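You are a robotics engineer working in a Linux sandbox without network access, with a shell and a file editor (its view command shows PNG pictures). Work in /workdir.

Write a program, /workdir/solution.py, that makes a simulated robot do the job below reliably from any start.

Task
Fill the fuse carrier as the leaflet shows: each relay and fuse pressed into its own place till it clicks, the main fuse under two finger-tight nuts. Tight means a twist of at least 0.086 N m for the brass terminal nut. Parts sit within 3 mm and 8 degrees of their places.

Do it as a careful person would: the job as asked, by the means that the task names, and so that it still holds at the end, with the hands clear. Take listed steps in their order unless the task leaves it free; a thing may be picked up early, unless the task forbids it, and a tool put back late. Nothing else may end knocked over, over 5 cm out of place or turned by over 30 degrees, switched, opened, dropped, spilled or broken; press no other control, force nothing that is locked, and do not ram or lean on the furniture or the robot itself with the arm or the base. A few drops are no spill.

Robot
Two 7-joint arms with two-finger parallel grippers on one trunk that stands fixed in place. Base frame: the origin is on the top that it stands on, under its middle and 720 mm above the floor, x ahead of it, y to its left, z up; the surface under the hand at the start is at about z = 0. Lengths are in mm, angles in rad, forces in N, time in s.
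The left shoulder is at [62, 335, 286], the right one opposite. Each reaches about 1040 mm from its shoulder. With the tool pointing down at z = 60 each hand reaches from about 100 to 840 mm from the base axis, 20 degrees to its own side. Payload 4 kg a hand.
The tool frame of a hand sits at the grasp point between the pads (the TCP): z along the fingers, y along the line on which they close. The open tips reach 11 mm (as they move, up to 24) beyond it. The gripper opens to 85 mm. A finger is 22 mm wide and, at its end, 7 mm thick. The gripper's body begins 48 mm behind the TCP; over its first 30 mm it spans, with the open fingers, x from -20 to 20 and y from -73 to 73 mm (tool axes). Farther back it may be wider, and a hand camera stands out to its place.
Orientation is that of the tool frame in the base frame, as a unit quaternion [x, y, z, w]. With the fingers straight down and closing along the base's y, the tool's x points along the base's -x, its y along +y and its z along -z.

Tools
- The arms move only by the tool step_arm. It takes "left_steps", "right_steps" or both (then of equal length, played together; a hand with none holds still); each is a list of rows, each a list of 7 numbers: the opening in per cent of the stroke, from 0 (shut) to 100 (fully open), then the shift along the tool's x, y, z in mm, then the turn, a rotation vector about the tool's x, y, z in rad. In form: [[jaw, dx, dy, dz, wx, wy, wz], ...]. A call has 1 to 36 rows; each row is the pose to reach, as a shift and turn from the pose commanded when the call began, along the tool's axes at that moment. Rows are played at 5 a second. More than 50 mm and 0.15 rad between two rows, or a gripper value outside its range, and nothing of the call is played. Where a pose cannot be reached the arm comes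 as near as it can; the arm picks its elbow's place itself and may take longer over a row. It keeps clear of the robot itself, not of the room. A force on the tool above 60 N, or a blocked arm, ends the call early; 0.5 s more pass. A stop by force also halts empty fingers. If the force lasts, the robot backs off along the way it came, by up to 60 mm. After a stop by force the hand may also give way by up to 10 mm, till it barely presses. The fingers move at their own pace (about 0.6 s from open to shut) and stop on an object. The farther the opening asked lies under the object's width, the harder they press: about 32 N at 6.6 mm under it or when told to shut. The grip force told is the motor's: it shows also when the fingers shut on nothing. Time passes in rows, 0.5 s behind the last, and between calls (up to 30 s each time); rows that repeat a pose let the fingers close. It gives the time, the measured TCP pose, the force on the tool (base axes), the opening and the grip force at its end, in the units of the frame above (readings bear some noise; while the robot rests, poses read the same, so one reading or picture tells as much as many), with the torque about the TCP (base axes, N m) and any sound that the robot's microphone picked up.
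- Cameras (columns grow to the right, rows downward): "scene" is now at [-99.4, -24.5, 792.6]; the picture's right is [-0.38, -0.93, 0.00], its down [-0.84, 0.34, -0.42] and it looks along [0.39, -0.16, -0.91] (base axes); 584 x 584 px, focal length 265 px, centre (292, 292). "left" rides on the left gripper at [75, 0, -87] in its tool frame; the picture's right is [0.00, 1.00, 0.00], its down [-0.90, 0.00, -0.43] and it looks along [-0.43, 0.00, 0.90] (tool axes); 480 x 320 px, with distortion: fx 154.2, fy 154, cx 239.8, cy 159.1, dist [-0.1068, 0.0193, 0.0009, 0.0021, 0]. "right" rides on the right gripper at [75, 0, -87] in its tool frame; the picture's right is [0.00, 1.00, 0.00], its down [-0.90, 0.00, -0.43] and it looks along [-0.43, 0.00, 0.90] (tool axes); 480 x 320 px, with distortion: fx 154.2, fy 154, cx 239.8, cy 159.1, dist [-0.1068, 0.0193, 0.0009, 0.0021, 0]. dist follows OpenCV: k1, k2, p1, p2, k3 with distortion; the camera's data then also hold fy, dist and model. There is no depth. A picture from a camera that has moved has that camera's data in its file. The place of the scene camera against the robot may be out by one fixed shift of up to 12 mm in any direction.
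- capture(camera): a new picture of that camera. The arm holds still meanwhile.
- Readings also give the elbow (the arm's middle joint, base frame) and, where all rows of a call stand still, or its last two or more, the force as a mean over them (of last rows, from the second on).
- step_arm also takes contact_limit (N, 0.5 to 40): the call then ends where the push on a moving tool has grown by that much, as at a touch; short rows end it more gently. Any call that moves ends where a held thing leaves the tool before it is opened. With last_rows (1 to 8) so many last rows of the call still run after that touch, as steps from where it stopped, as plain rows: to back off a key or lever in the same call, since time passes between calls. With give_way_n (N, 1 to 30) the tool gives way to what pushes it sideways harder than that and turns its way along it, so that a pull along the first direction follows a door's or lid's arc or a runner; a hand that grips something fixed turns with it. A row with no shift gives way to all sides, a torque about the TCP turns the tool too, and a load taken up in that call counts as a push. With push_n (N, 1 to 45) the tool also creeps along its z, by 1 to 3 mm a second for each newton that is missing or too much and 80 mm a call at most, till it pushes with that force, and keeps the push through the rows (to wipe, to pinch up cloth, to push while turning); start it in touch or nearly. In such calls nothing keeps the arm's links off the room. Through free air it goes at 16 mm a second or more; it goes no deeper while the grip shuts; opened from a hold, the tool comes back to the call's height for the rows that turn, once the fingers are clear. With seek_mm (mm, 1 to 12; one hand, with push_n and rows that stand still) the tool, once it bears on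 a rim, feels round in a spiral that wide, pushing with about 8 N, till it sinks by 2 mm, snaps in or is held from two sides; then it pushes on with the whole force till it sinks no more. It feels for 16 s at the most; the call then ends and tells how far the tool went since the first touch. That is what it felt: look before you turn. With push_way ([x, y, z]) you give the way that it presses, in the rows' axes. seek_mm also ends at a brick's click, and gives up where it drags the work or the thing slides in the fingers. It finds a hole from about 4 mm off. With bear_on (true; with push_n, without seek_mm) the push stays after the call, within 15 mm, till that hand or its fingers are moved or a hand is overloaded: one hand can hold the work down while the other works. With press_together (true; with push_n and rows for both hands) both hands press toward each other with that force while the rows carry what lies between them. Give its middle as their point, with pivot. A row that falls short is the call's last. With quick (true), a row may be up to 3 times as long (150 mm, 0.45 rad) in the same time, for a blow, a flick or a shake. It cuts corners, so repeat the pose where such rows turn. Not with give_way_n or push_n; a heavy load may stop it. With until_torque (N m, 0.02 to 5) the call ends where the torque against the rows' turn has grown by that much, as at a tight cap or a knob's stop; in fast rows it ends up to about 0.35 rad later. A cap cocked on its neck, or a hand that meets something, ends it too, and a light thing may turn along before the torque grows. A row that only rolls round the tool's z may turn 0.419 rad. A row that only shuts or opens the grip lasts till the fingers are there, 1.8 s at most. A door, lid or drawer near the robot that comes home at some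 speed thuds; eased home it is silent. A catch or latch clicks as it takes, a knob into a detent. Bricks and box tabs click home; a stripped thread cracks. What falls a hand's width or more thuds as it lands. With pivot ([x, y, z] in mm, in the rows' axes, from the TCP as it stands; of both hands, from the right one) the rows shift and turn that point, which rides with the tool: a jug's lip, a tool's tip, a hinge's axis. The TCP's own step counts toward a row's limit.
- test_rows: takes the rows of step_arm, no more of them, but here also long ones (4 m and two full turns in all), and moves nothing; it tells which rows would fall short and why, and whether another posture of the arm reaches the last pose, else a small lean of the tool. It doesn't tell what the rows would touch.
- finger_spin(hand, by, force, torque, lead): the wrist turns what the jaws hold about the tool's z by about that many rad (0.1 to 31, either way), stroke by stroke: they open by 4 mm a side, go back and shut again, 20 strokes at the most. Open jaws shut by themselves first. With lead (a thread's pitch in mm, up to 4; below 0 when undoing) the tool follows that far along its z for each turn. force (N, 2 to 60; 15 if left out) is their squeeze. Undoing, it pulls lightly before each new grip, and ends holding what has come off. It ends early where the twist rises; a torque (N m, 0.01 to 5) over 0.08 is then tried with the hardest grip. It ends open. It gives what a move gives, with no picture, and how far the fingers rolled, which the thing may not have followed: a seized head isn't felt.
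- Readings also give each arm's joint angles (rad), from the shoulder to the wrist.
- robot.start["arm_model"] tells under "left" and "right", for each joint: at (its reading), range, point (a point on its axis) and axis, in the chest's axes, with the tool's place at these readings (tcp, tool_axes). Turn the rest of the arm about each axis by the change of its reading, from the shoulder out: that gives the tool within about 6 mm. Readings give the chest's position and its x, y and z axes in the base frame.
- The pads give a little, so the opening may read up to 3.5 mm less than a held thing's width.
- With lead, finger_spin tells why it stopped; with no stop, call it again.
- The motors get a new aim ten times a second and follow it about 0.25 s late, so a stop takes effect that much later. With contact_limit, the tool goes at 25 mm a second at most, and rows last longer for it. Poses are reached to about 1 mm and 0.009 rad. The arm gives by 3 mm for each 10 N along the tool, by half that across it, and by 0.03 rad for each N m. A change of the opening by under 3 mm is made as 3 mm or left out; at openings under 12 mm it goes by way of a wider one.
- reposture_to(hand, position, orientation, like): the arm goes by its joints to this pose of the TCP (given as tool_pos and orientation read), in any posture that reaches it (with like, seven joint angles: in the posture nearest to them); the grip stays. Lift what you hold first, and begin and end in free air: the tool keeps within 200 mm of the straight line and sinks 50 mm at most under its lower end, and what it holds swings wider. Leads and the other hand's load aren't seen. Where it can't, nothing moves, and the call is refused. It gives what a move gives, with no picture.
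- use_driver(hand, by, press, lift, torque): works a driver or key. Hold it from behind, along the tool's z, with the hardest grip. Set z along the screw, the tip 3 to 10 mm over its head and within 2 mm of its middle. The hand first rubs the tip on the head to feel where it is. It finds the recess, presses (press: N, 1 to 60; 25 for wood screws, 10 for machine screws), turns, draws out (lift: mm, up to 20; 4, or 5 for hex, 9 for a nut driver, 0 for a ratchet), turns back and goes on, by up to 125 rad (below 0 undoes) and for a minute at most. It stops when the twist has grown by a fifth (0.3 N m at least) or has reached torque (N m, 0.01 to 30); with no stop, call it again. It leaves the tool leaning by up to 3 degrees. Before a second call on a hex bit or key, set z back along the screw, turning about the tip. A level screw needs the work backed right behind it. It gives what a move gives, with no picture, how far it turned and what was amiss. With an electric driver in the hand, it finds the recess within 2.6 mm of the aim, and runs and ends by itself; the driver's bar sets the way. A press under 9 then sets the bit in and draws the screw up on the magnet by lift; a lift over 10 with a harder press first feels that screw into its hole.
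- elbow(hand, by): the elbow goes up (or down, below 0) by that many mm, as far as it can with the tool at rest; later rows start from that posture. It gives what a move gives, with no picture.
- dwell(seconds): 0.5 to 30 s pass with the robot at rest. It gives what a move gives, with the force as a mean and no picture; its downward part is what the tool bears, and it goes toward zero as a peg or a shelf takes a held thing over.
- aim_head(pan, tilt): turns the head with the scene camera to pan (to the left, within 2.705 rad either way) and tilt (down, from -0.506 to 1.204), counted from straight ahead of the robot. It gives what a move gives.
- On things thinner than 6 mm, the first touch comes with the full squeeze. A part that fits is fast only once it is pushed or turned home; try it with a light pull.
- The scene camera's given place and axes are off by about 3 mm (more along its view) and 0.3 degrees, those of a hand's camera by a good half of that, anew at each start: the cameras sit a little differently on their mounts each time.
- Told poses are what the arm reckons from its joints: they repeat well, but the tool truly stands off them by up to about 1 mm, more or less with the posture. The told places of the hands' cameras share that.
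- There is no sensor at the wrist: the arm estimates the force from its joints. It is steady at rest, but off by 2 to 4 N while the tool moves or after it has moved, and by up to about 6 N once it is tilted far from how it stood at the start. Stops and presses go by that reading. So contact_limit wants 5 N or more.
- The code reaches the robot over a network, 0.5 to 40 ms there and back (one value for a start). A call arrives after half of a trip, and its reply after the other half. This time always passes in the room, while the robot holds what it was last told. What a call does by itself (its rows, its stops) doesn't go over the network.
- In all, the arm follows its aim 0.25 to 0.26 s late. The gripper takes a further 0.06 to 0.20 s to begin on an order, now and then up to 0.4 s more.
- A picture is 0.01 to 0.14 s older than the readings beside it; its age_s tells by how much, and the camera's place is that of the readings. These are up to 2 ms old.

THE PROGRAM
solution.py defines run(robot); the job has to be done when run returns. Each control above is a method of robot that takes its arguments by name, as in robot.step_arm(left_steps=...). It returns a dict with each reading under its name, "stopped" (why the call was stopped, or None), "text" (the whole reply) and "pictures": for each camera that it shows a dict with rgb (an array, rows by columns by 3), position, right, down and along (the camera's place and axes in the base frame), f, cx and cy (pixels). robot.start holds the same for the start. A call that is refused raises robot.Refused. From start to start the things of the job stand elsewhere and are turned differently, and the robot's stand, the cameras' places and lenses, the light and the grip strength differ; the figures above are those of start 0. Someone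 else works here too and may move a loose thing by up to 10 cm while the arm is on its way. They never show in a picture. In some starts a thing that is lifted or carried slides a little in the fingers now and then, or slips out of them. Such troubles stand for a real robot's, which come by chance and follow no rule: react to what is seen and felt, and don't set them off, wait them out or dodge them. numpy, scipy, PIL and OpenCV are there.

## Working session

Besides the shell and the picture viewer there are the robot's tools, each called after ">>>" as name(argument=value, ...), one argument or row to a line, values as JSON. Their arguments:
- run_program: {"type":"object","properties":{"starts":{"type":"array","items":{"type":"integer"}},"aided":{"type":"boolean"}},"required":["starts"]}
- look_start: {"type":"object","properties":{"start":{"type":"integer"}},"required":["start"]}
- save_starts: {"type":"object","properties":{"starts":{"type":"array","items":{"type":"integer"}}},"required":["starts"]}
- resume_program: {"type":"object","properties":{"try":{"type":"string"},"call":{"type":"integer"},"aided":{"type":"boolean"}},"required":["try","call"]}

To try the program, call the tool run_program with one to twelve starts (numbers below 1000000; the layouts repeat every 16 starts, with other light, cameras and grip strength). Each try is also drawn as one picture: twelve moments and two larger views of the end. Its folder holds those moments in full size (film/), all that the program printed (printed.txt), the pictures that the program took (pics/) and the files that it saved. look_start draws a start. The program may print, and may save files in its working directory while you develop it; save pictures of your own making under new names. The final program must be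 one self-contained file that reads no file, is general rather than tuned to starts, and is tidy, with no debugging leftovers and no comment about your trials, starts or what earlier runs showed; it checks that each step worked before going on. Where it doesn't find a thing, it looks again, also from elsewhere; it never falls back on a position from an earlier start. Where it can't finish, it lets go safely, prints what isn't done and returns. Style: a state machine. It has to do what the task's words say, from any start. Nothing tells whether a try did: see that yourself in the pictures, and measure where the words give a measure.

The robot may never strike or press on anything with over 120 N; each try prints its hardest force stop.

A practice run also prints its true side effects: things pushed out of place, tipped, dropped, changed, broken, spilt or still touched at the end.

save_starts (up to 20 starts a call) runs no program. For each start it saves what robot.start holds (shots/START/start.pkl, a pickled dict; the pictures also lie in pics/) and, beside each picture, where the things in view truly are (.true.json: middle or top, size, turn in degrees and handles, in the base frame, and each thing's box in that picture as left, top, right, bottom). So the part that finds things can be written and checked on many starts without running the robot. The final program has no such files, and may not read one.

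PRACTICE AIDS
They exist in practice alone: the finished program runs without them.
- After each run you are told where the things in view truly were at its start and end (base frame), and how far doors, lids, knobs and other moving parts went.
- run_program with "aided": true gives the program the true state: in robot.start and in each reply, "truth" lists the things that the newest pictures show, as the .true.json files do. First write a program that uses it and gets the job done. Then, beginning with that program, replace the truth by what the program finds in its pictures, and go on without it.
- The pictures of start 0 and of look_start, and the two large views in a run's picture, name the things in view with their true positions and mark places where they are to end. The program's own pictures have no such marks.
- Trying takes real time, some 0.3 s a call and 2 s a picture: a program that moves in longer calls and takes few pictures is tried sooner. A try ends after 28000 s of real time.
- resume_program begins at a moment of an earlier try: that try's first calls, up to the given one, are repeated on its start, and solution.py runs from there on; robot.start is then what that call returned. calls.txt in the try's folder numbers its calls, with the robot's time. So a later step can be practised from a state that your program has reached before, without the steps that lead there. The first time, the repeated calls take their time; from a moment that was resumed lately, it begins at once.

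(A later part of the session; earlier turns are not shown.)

```bash
cd /workdir; ls; ls src dev; wc -l src/*.py; cat src/10_base.py src/15_shapes.py
```

```text
dev
pics
runs
shots
solution.py
src
start0
tmp
dev:
Q.pkl
ba.py
base.py
carriers.pkl
exp.py
geo.py
job1.py
kin0.py
lay.py
ld.py
m2.py
m3.py
m4.py
meas1.py
sh.py
t1.py
t2.py
t3.py
t4.py
t5.py
t6.py
t7.py
t8.py
tr.py

src:
10_base.py
15_shapes.py
20_chain.py
25_room.py
30_view.py
35_furniture.py
40_parts.py
45_arm.py
50_plan.py
  100 src/10_base.py
  176 src/15_shapes.py
   62 src/20_chain.py
   72 src/25_room.py
  130 src/30_view.py
  158 src/35_furniture.py
  316 src/40_parts.py
  320 src/45_arm.py
  277 src/50_plan.py
 1611 total
"""Fills the fuse carrier as its leaflet shows.

Lengths are in mm, angles in rad, forces in N; poses are 4 x 4 matrices in the base frame.
"""
import functools
import itertools
import math

import cv2
import numpy as np
from scipy import ndimage
from scipy.optimize import least_squares
from scipy.spatial.transform import Rotation

HANDS = ("left", "right")
X, Y, Z = np.eye(3)
DOWN = np.diag([-1.0, 1.0, -1.0])


class Trouble(Exception):
    """A step didn't work out; the message says how that showed."""


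# ---------------------------------------------------------------- poses

def unit(v):
    v = np.asarray(v, float)
    return v / np.linalg.norm(v)


def turn(vector):
    return cv2.Rodrigues(np.array(vector, float))[0]


def turn_of(rotation):
    return Rotation.from_matrix(rotation).as_rotvec()


def turn_onto(a, b):
    """The least rotation that takes direction a to direction b."""
    axis = np.cross(a, b)
    if np.linalg.norm(axis) < 1e-9:
        axis = np.cross(a, np.eye(3)[np.abs(a).argmin()])
    return turn(unit(axis) * math.acos(np.clip(np.dot(unit(a), unit(b)), -1, 1)))


def pose(position=(0, 0, 0), rotation=np.eye(3)):
    matrix = np.eye(4)
    matrix[:3, :3], matrix[:3, 3] = rotation, position
    return matrix


def inverse(matrix):
    return pose(-matrix[:3, :3].T @ matrix[:3, 3], matrix[:3, :3].T)


def moved(matrix, shift):
    return pose(matrix[:3, 3] + shift, matrix[:3, :3])


def backed(tool, distance):
    """A tool pose drawn back along its fingers."""
    return moved(tool, -distance * tool[:3, 2])


def twisted(matrix, vector):
    """A pose turned about its own origin by a rotation vector in the outer axes."""
    return pose(matrix[:3, 3], turn(vector) @ matrix[:3, :3])


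def apply(matrix, points):
    return np.asarray(points, float) @ matrix[:3, :3].T + matrix[:3, 3]


def apart(a, b):
    """Distance and angle between two poses."""
    cosine = (np.trace(a[:3, :3].T @ b[:3, :3]) - 1) / 2
    return np.linalg.norm(a[:3, 3] - b[:3, 3]), math.acos(min(1.0, max(-1.0, cosine)))


def between(a, b, share):
    step = turn(share * turn_of(a[:3, :3].T @ b[:3, :3]))
    return pose(a[:3, 3] + share * (b[:3, 3] - a[:3, 3]), a[:3, :3] @ step)


def wrap(angle):
    return (angle + math.pi) % (2 * math.pi) - math.pi


def spins(angles, axis):
    """Stack of rotations about the y (1) or z (2) axis."""
    c, s = np.cos(angles), np.sin(angles)
    out = np.zeros(np.shape(angles) + (3, 3))
    i, j = (axis + 1) % 3, (axis + 2) % 3
    out[..., axis, axis] = 1
    out[..., i, i] = out[..., j, j] = c
    out[..., j, i], out[..., i, j] = s, -s
    return out


# ---------------------------------------------------------------- shapes

class Solid:
    """A box, or with a radius a cylinder about its frame's z."""

    def __init__(self, frame, half, radius=0.0, material=None):
        self.frame, self.half, self.radius, self.material = frame, np.array(half, float), radius, material

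    def placed(self, frame):
        return Solid(frame @ self.frame, self.half, self.radius, self.material)

    def corners(self, margin=0.0):
        if self.radius:
            angles = np.arange(12) * math.pi / 6
            ring = (self.radius + margin) * np.c_[np.cos(angles), np.sin(angles)]
        else:
            ring = (self.half[:2] + margin) * [(-1, -1), (1, -1), (1, 1), (-1, 1)]
        height = self.half[2] + margin
        return apply(self.frame, np.c_[np.vstack([ring, ring]), np.repeat([-height, height], len(ring))])


def block(x, y, half_x, half_y, low, high, material=None):
    return Solid(pose((x, y, (low + high) / 2)), (half_x, half_y, (high - low) / 2), 0, material)


def disc(x, y, radius, low, high, material=None):
    return Solid(pose((x, y, (low + high) / 2)), (0, 0, (high - low) / 2), radius, material)


def rod(start, end, radius):
    span = np.subtract(end, start)
    return Solid(pose(start + span / 2, turn_onto(Z, span)), (0, 0, np.linalg.norm(span) / 2), radius)


def placed(solids, frame):
    return [solid.placed(frame) for solid in solids]


class Bulk:
    """Many solids, for distance queries."""

    def __init__(self, solids):
        self.solids = solids
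        frames = np.array([solid.frame for solid in solids]).reshape(-1, 4, 4)
        self.axes = frames[:, :3, :3].transpose(1, 2, 0).reshape(3, -1).astype(np.float32)
        self.origins = np.einsum("bi,bij->jb", frames[:, :3, 3], frames[:, :3, :3]).astype(np.float32)
        self.halves = np.array([solid.half for solid in solids], np.float32).reshape(-1, 3).T
        self.radii = np.array([solid.radius for solid in solids], np.float32)

    def distances(self, points):
        local = (np.reshape(points, (-1, 3)).astype(np.float32) @ self.axes).reshape(np.size(points) // 3, 3, -1)
        out = np.maximum(np.abs(local - self.origins) - self.halves, 0) ** 2
        return np.sqrt(np.maximum(np.sqrt(out[:, 0] + out[:, 1]) - self.radii, 0) ** 2 + out[:, 2])

    def distance(self, points):
        """Each point's distance from the nearest solid; zero inside one."""
        return self.distances(points).min(axis=1, initial=1e4).reshape(np.shape(points)[:-1])

    def near(self, point, reach):
        return Bulk([solid for solid, far in zip(self.solids, self.distances(point)[0]) if far < reach])


class Kind:
    """A sort of part. Its frame sits in the middle of its outer box, turned as in the carrier."""

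    def __init__(self, name, solids, marks, rests, seat, entry, symmetry):
        self.name, self.solids = name, solids
        self.marks = marks          # flat patches on it: holes and print
        self.rests = rests          # the directions that may point up when it lies; the likeliest comes first
        self.seat = seat            # height of its middle over the carrier's top when it is home
        self.entry = entry          # how far it sinks from the rim of its place
        self.symmetry = symmetry    # how many turns about z fit the place
        self.corners = np.vstack([solid.corners() for solid in solids])
        core = np.vstack([solid.corners() for solid in solids if solid.material != "metal"])
        self.low, self.high = core.min(axis=0), core.max(axis=0)


MAIN = Kind("main fuse",
            [block(0, 0, 12.7, 9.5, -6.5, 6.5, "body")]
            + [block(x, 0, 10.8, 8, -3.3, -1.8, "metal") for x in (-23.5, 23.5)],
            [disc(x, 0, 4.6, -3.3, -1.8, "hole") for x in (-25.4, 25.4)], (Z, Y), 8.6, 16.2, 2)
NUT = Kind("nut", [disc(0, 0, 7.1, -3.5, 5.5, "body"), disc(0, 0, 8.5, -5.5, -3.5, "body")],
           [], (Z, -Z, X), 12.6, 14.4, 12)
RELAY = Kind("relay",
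             [block(0, 0, 14, 14, -7.5, 18.5, "body"), block(8, 0, 0.4, 3.15, -18.5, -7.5, "metal")]
             + [block(x, y, 3.15, 0.4, -18.5, -7.5, "metal") for x, y in ((0, 8.4), (0, -8.4), (-8.4, 0))],
             [], (-Y, X, Z, -Z), 7.5, 11.0, 1)
CARTRIDGE = Kind("cartridge fuse", [block(0, 0, 6, 7, -13.5, 11.3, "body"), block(0, 0, 6, 7, 11.3, 13.5, "cap")],
                 [], (X, Y, Z, -Z), -1.0, 14.5, 2)
BLADE = Kind("blade fuse",
             [block(0, 0, 14.6, 4.5, -4.5, 17.1, "body")]
             + [block(x, 0, 4, 0.4, -17.1, -4.5, "metal") for x in (-8, 8)], [], (-Y, X, Z, -Z), 4.5, 12.6, 2)

# The leaflet's steps in their order: kind, colour and place (x ahead, y to the left) on the carrier.
LEAFLET = (
    [(MAIN, "red", 0, -107.5), (NUT, "brass", -25.4, -107.5), (NUT, "brass", 25.4, -107.5)]
    + [(RELAY, colour, 40, 76 - 45 * i) for i, colour in enumerate(("black", "grey", "black", "blue"))]
    + [(CARTRIDGE, colour, 45 - 45 * i, 119) for i, colour in enumerate(("pink", "green", "yellow"))]
    + [(BLADE, colour, -35, 81 - 23 * i)
       for i, colour in enumerate(("green", "yellow", "red", "orange", "yellow", "blue", "green"))])
SORTS = list(dict.fromkeys((kind, colour) for kind, colour, _, _ in LEAFLET))

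# The carrier's frame lies in the middle of its top. Openings are x, y and their half sizes.
CARRIER_HEIGHT = 42.0
OPENINGS = np.array(
    [(x, y, 7, 8) for kind, _, x, y in LEAFLET if kind is CARTRIDGE]
    + [(x + dx, y + dy, hx, hy) for kind, _, x, y in LEAFLET if kind is RELAY
       for dx, dy, hx, hy in ((0, 8.4, 4.4, 1.7), (0, -8.4, 4.4, 1.7), (8, 0, 1.7, 4.4), (-8.4, 0, 4.4, 1.7))]
    + [(x + dx, y, 5.3, 1.7) for kind, _, x, y in LEAFLET if kind is BLADE for dx in (-8, 8)])
HOUSING = block(0, 0, 68.5, 135, -36, 0)
STUDS = [disc(x, y, radius, 0, high) for kind, _, x, y in LEAFLET if kind is NUT
         for radius, high in ((9, 5), (4, 21.5))]
CABLE = np.array([(64, 50, -12), (88, 44, -14), (108, 22, -20), (118, 0, -24), (120, -42, -24)], float)
CARRIER = ([HOUSING, block(0, 0, 71.5, 157, -42, -36)]
           + [disc(x, y, 6, -36, -31) for x in (-58, 58) for y in (-147, 147)]
           + [rod(a - 3 * unit(b - a), b + 3 * unit(b - a), 9) for a, b in zip(CABLE, CABLE[1:])])

# The rack's frame lies in the middle of its top, the leaflet's in the middle of its foot.
RACK = block(0, 0, 56.5, 83, -18, 0)
RACK_HEIGHT = 18.0
SHEET_SLOPE = pose(rotation=turn(-0.94 * Y))
SHEET = block(160, 0, 172, 224, -6, 6).placed(SHEET_SLOPE)
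LEAFLET_STAND = [SHEET, block(120, 0, 75, 224, 0, 60), block(160, 0, 35, 224, 60, 170)]

# The robot's own post and mast, in the base frame.
POST = [disc(0, 0, 49, 0, 40), block(-16, 0, 95, 24, 40, 106), rod((-30, 0, 100), (-140, 0, 740), 40),
        block(-150, 0, 70, 100, 740, 850)]

CAMERA_MOUNT = pose((75, 0, -87.2), Rotation.from_matrix(
    np.array([Y, (-0.9026, 0, -0.4305), (-0.4305, 0, 0.9026)]).T).as_matrix())
FULL_GAP = 85.0
PAD_HALF = 11.0


def tip_reach(gap):
    """How far the finger tips stand beyond the TCP at an opening."""
    return math.sqrt(57.5 ** 2 - (gap / 2 - 5.7) ** 2) - 33


@functools.lru_cache(maxsize=None)
def hand_solids(gap):
    """The gripper and its camera in the tool frame; the fingers come first."""
    tip, half = tip_reach(gap), gap / 2
    finger = [(11, half, half + 7.5, tip - 5, tip), (11, half, half + 12.5, tip - 31, tip - 5),
              (14, half, half + 22, tip - 38, tip - 31), (20, half, half + 35, tip - 48, tip - 38),
              (20, min(half, 10), min(half + 50, 76), -48, tip - 48)]
    return ([block(0, side * (inner + outer) / 2, x, (outer - inner) / 2, low, high)
             for x, inner, outer, low, high in finger for side in (-1, 1)]
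            + [block(0, 0, 20, 75, -85, -48), block(0, 0, 22, 45, -100, -85), block(0, 0, 41, 45, -145, -100),
               block(-41, 0, 14, 19, -119, -81), block(55, 0, 15, 8, -125, -100), block(86, 0, 18, 14, -114, -80)])


@functools.lru_cache(maxsize=None)
def hand_bulk(gap):
    return Bulk(hand_solids(gap))


@functools.lru_cache(maxsize=None)
def hand_points(gap):
    """Points on the hand's skin, closest on the fingers, and the extra room that each of them wants."""
    points = []
    for solid in hand_solids(gap):
        step = 3.7 if solid.frame[2, 3] > tip_reach(gap) - 31 else 11
        axes = [np.linspace(-half, half, math.ceil(2 * half / step) + 1) for half in solid.half]
        grid = np.stack(np.meshgrid(*axes), axis=-1).reshape(-1, 3)
        points.append(apply(solid.frame, grid[(np.abs(grid) == solid.half).any(axis=1)]))
    points = np.vstack(points)
    return points, np.clip(0.15 * (tip_reach(gap) - points[:, 2] - 35), 0, 12)


def hand_clearance(tool, gap, bulk):
    """How much room the hand has in a pose."""
    points, extra = hand_points(round(gap))
    return float((bulk.distance(apply(tool, points)) - extra).min())
```

```bash
cd /workdir; cat src/20_chain.py src/25_room.py src/30_view.py
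```

```text
# ---------------------------------------------------------------- arm kinematics

class Chain:
    """Closed-form kinematics of one arm; the first joint is the free parameter."""

    FIRST_JOINT = np.arange(-2.8, 2.81, 0.14)
    FLIP = np.diag([-1.0, -1.0, 1.0])

    def __init__(self, model, chest):
        points = np.array(model["point"] + [model["tcp"]], float)
        axes = np.array(model["axis"], float)
        for i, angle in enumerate(model["at"]):
            back = turn(-unit(axes[i]) * angle)
            points[i + 1:] = (points[i + 1:] - points[i]) @ back.T + points[i]
            axes[i + 1:] = axes[i + 1:] @ back.T
        self.sign = np.sign(axes.sum(axis=1))
        self.range = np.array(model["range"], float)
        self.shoulder = np.array([*points[0, :2], points[1, 2]]) + chest
        self.upper, self.fore, self.hand = np.diff(points[[1, 3, 5, 7], 2])
        self.offsets = points[2, 1] - points[0, 1], points[5, 1] - points[2, 1]

    def forward(self, joints):
        """Elbows, wrists, tool positions and tool rotations for a stack of postures."""
        a = np.atleast_2d(joints) * self.sign
        r = spins(a[:, 0], 2) @ spins(a[:, 1], 1)
        elbow = self.shoulder + r[:, :, 1] * self.offsets[0]
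        r = r @ spins(a[:, 2], 2)
        elbow = elbow + r @ [0, self.offsets[1], self.upper]
        r = r @ spins(a[:, 3], 1)
        wrist = elbow + r[:, :, 2] * self.fore
        r = r @ spins(a[:, 4], 2) @ spins(a[:, 5], 1) @ spins(a[:, 6], 2) @ self.FLIP
        return elbow, wrist, wrist + r[:, :, 2] * self.hand, r

    def postures(self, tool, first=FIRST_JOINT):
        """All postures within the joints' ranges that reach a tool pose."""
        a1 = np.tile(first * self.sign[0], 2)
        side = np.repeat([1.0, -1.0], len(first))
        u = (tool[:3, 3] - self.hand * tool[:3, 2] - self.shoulder) @ spins(a1, 2) - self.offsets[0] * Y
        c4 = ((u ** 2).sum(axis=1) - self.offsets[1] ** 2 - self.upper ** 2 - self.fore ** 2)
        c4 /= 2 * self.upper * self.fore
        a4 = np.arccos(np.clip(c4, -1, 1))
        vx, vy, vz = self.fore * np.sin(a4), self.offsets[1], self.upper + self.fore * np.cos(a4)
        rest = vx ** 2 + vy ** 2 - u[:, 1] ** 2
        ok = (rest > 0) & (a4 > self.range[3, 0]) & (a4 < self.range[3, 1])
        if not ok.any():
            return np.zeros((0, 7))
        a1, a4, u, vx, vz, wx = a1[ok], a4[ok], u[ok], vx[ok], vz[ok], side[ok] * np.sqrt(rest[ok])
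        a3 = np.arctan2(u[:, 1], wx) - np.arctan2(vy, vx)
        a2 = np.arctan2(u[:, 0], u[:, 2]) - np.arctan2(wx, vz)
        r = spins(a1, 2) @ spins(a2, 1) @ spins(a3, 2) @ spins(a4, 1)
        w = r.transpose(0, 2, 1) @ tool[:3, :3] @ self.FLIP
        a = np.c_[a1, a2, a3, a4, np.arctan2(w[:, 1, 2], w[:, 0, 2]),
                  np.arccos(np.clip(w[:, 2, 2], -1, 1)), np.arctan2(w[:, 2, 1], -w[:, 2, 0])]
        mirrored = a * [1, 1, 1, 1, 1, -1, 1] + [0, 0, 0, 0, math.pi, 0, math.pi]
        joints = wrap(np.vstack([a, mirrored]) * self.sign)
        return joints[self.slack(joints).min(axis=1) > 0]

    def slack(self, joints):
        """How far each joint is from its nearer end."""
        return np.minimum(joints - self.range[:, 0], self.range[:, 1] - joints)


# ---------------------------------------------------------------- what stands and lies about

class Thing:
    """A part that has been seen."""

    def __init__(self, kind, colour, frame, merit=0.0, others=()):
        self.kind, self.colour, self.frame = kind, colour, frame
        self.merit = merit          # how well the pictures bear it out, from 0 to 1
        self.others = others        # the other sorts that it might be
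        self.blur = 0.0             # millimetres to a pixel in the best picture of it

    @property
    def middle(self):
        return self.frame[:3, 3]

    @property
    def sort(self):
        return self.kind, self.colour

    @property
    def name(self):
        return f"{self.colour} {self.kind.name}"

    def solids(self):
        return placed(self.kind.solids, self.frame)


class Room:
    """The bench and all that is known to be on it."""

    def __init__(self, shoulders):
        self.columns = [disc(x, y, 50, 0, z + 50) for x, y, z in shoulders]
        self.bench = None           # lowest and highest x and y
        self.carrier = self.leaflet = self.rack = None
        self.loose = []
        self.fitted = {}

    def furniture(self):
        known = ((CARRIER + STUDS, self.carrier), (LEAFLET_STAND, self.leaflet), ([RACK], self.rack))
        return [solid for shape, frame in known if frame is not None for solid in placed(shape, frame)]

    def fixtures(self):
        return POST + self.columns + self.furniture()

    def bounds(self):
        """The top, and walls round the bench's far edge and its sides."""
        (_, right), (far, left) = self.bench
        return [block(0, 0, 3000, 3000, -500, 0), block(far + 500, 0, 500, 3000, 0, 2000),
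                block(0, right - 500, 3000, 500, 0, 2000), block(0, left + 500, 3000, 500, 0, 2000)]

    def fitted_solids(self):
        return [solid for thing in self.fitted.values() for solid in thing.solids()]

    def solids(self, but=None):
        loose = [solid for thing in self.loose if thing is not but for solid in thing.solids()]
        return self.bounds() + self.fixtures() + self.fitted_solids() + loose

    def place(self, step):
        """The frame of a step's part when it is home."""
        kind, _, x, y = LEAFLET[step]
        return self.carrier @ pose((x, y, kind.seat))

    def on_bench(self, points, margin):
        flat = np.asarray(points)[..., :2]
        return ((flat > self.bench[0] + margin) & (flat < self.bench[1] - margin)).all(axis=-1)

    def tops(self):
        """The raised level faces that a part may lie on: their frames and half sizes."""
        faces = ((self.carrier, HOUSING.half[:2]), (self.rack, RACK.half[:2]))
        return [(frame, half) for frame, half in faces if frame is not None]


# ---------------------------------------------------------------- pictures

class View:
    """One picture with the place of its camera."""

    def __init__(self, picture, mount_error=np.eye(4)):
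        axes = np.array([picture["right"], picture["down"], picture["along"]], float).T
        self.told = pose(picture["position"], Rotation.from_matrix(axes).as_matrix())
        self.camera = self.told @ mount_error
        self.rgb = picture["rgb"].astype(np.float32)
        self.focal = np.array([picture["f"], picture.get("fy", picture["f"])], float)
        self.centre = np.array([picture["cx"], picture["cy"]], float)
        self.distortion = np.array(picture.get("dist", np.zeros(5)), float)
        self.free = np.ones(self.rgb.shape[:2], np.uint8)     # not hidden by the robot
        self.bare = self.free.copy()                          # nothing but the bench's top is expected
        self.wood = np.zeros_like(self.free)                  # the rack is expected
        self.tints = None

    @property
    def eye(self):
        return self.camera[:3, 3]

    def project(self, points, camera=None):
        camera = self.camera if camera is None else camera
        local = (np.asarray(points, float) - camera[:3, 3]) @ camera[:3, :3]
        depth = np.maximum(local[..., 2], 1e-3)
        x, y = np.clip(local[..., 0] / depth, -4, 4), np.clip(local[..., 1] / depth, -4, 4)
        k1, k2, p1, p2, k3 = self.distortion
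        r2 = x * x + y * y
        gain = 1 + r2 * (k1 + r2 * (k2 + r2 * k3))
        return self.centre + self.focal * np.stack([x * gain + 2 * p1 * x * y + p2 * (r2 + 2 * x * x),
                                                    y * gain + p1 * (r2 + 2 * y * y) + 2 * p2 * x * y], axis=-1)

    def hit(self, pixels, height):
        """Where the rays of pixels meet a level plane."""
        lens = np.array([[self.focal[0], 0, self.centre[0]], [0, self.focal[1], self.centre[1]], [0, 0, 1]])
        pixels = np.asarray(pixels, float)
        flat = cv2.undistortPointsIter(pixels.reshape(-1, 1, 2), lens, self.distortion, None, None, (3, 30, 1e-6))
        rays = np.c_[flat[:, 0], np.ones(len(flat))] @ self.camera[:3, :3].T
        points = self.eye + rays * ((height - self.eye[2]) / np.minimum(rays[:, 2:], -1e-3))
        return points.reshape(pixels.shape[:-1] + (3,))

    def scale(self, point):
        """Millimetres to a pixel at a point."""
        return np.linalg.norm(point - self.eye, axis=-1) / self.focal[0]

    def slant(self, point):
        """The angle from straight down at which a point is seen."""
        return np.arccos((self.eye[2] - point[..., 2]) / np.linalg.norm(self.eye - point, axis=-1))

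    def sample(self, image, points, smooth=cv2.INTER_LINEAR):
        """An image's values at a two-dimensional array of points in space."""
        pixels = self.project(points).astype(np.float32)
        return cv2.remap(image, pixels[..., 0], pixels[..., 1], smooth)

    def shows(self, points, mask=None):
        """Which points lie in the picture and aren't hidden."""
        points = np.asarray(points, float)
        pixels = self.project(points).round().astype(int)
        inside = ((pixels >= 0) & (pixels < self.free.shape[::-1])).all(axis=-1)
        inside &= (points - self.eye) @ self.camera[:3, 2] > 8
        pixels[~inside] = 0
        return inside & ((self.free if mask is None else mask)[pixels[..., 1], pixels[..., 0]] > 0)

    def cover(self, solids, margin):
        """The mask of the pixels that some solids take up."""
        mask = np.zeros_like(self.free)
        for solid in solids:
            corners = solid.corners(margin)
            low, high = np.split(corners, 2)
            cuts = np.linspace(0, 1, math.ceil(solid.half[2] / 25) + 2)[:, None, None]
            rings = low + cuts * (high - low)
            rings = rings[:, :, None] + np.arange(6)[:, None] / 6 * (np.roll(rings, 1, axis=1) - rings)[:, :, None]
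            rings = rings.reshape(len(cuts), -1, 3)
            ahead = (rings - self.eye) @ self.camera[:3, 2] > 8
            pixels = np.clip(self.project(rings), -3000, 3000).round().astype(np.int32)
            for i in range(len(cuts) - 1):
                outline = pixels[i:i + 2][ahead[i:i + 2]]
                if len(outline) > 2:
                    cv2.fillConvexPoly(mask, cv2.convexHull(outline), 1)
        return mask

    def expect(self, room, behind):
        """Notes where the bare top should show; behind are further solids that hide it, but no part."""
        height, width = self.free.shape
        pixels = np.stack(np.meshgrid(np.arange(2, width, 4), np.arange(2, height, 4)), axis=-1)
        on_top = room.on_bench(self.hit(pixels, 0), 8).astype(np.uint8)
        self.bare = cv2.resize(on_top, (width, height), interpolation=cv2.INTER_NEAREST)
        self.bare &= self.free & (1 - self.cover(room.furniture() + room.fitted_solids() + behind, 2.5))
        if room.rack is not None:
            self.wood = self.cover(placed([RACK], room.rack), 4)


def level_grid(frame, xs, ys):
    """Points of a frame's xy plane; rows go with x, columns with y."""
    x, y = np.meshgrid(xs, ys, indexing="ij")
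    return apply(frame, np.stack([x, y, np.zeros_like(x)], axis=-1))


def soft_box(offsets, half, blur):
    return 0.5 * (np.tanh((offsets + half) / blur) - np.tanh((offsets - half) / blur))


def ramp(values, low, high):
    return np.clip((values - low) / (high - low), 0, 1)


def greenness(rgb):
    return (rgb[..., 1] - np.maximum(rgb[..., 0], rgb[..., 2])) / (rgb[..., 1] + 8)


def climb(score, start, steps, rounds):
    """Pattern search for the greatest score; the steps are halved once in each round."""
    best, steps = np.array(start, float), np.array(steps, float)
    top = score(best)
    for _ in range(rounds):
        for _ in range(12):
            before = top
            for step in np.diag(steps):
                for trial in (best + step, best - step):
                    value = score(trial)
                    if value > top:
                        best, top = trial, value
                        break
            if top == before:
                break
        steps /= 2
    return best, top
```

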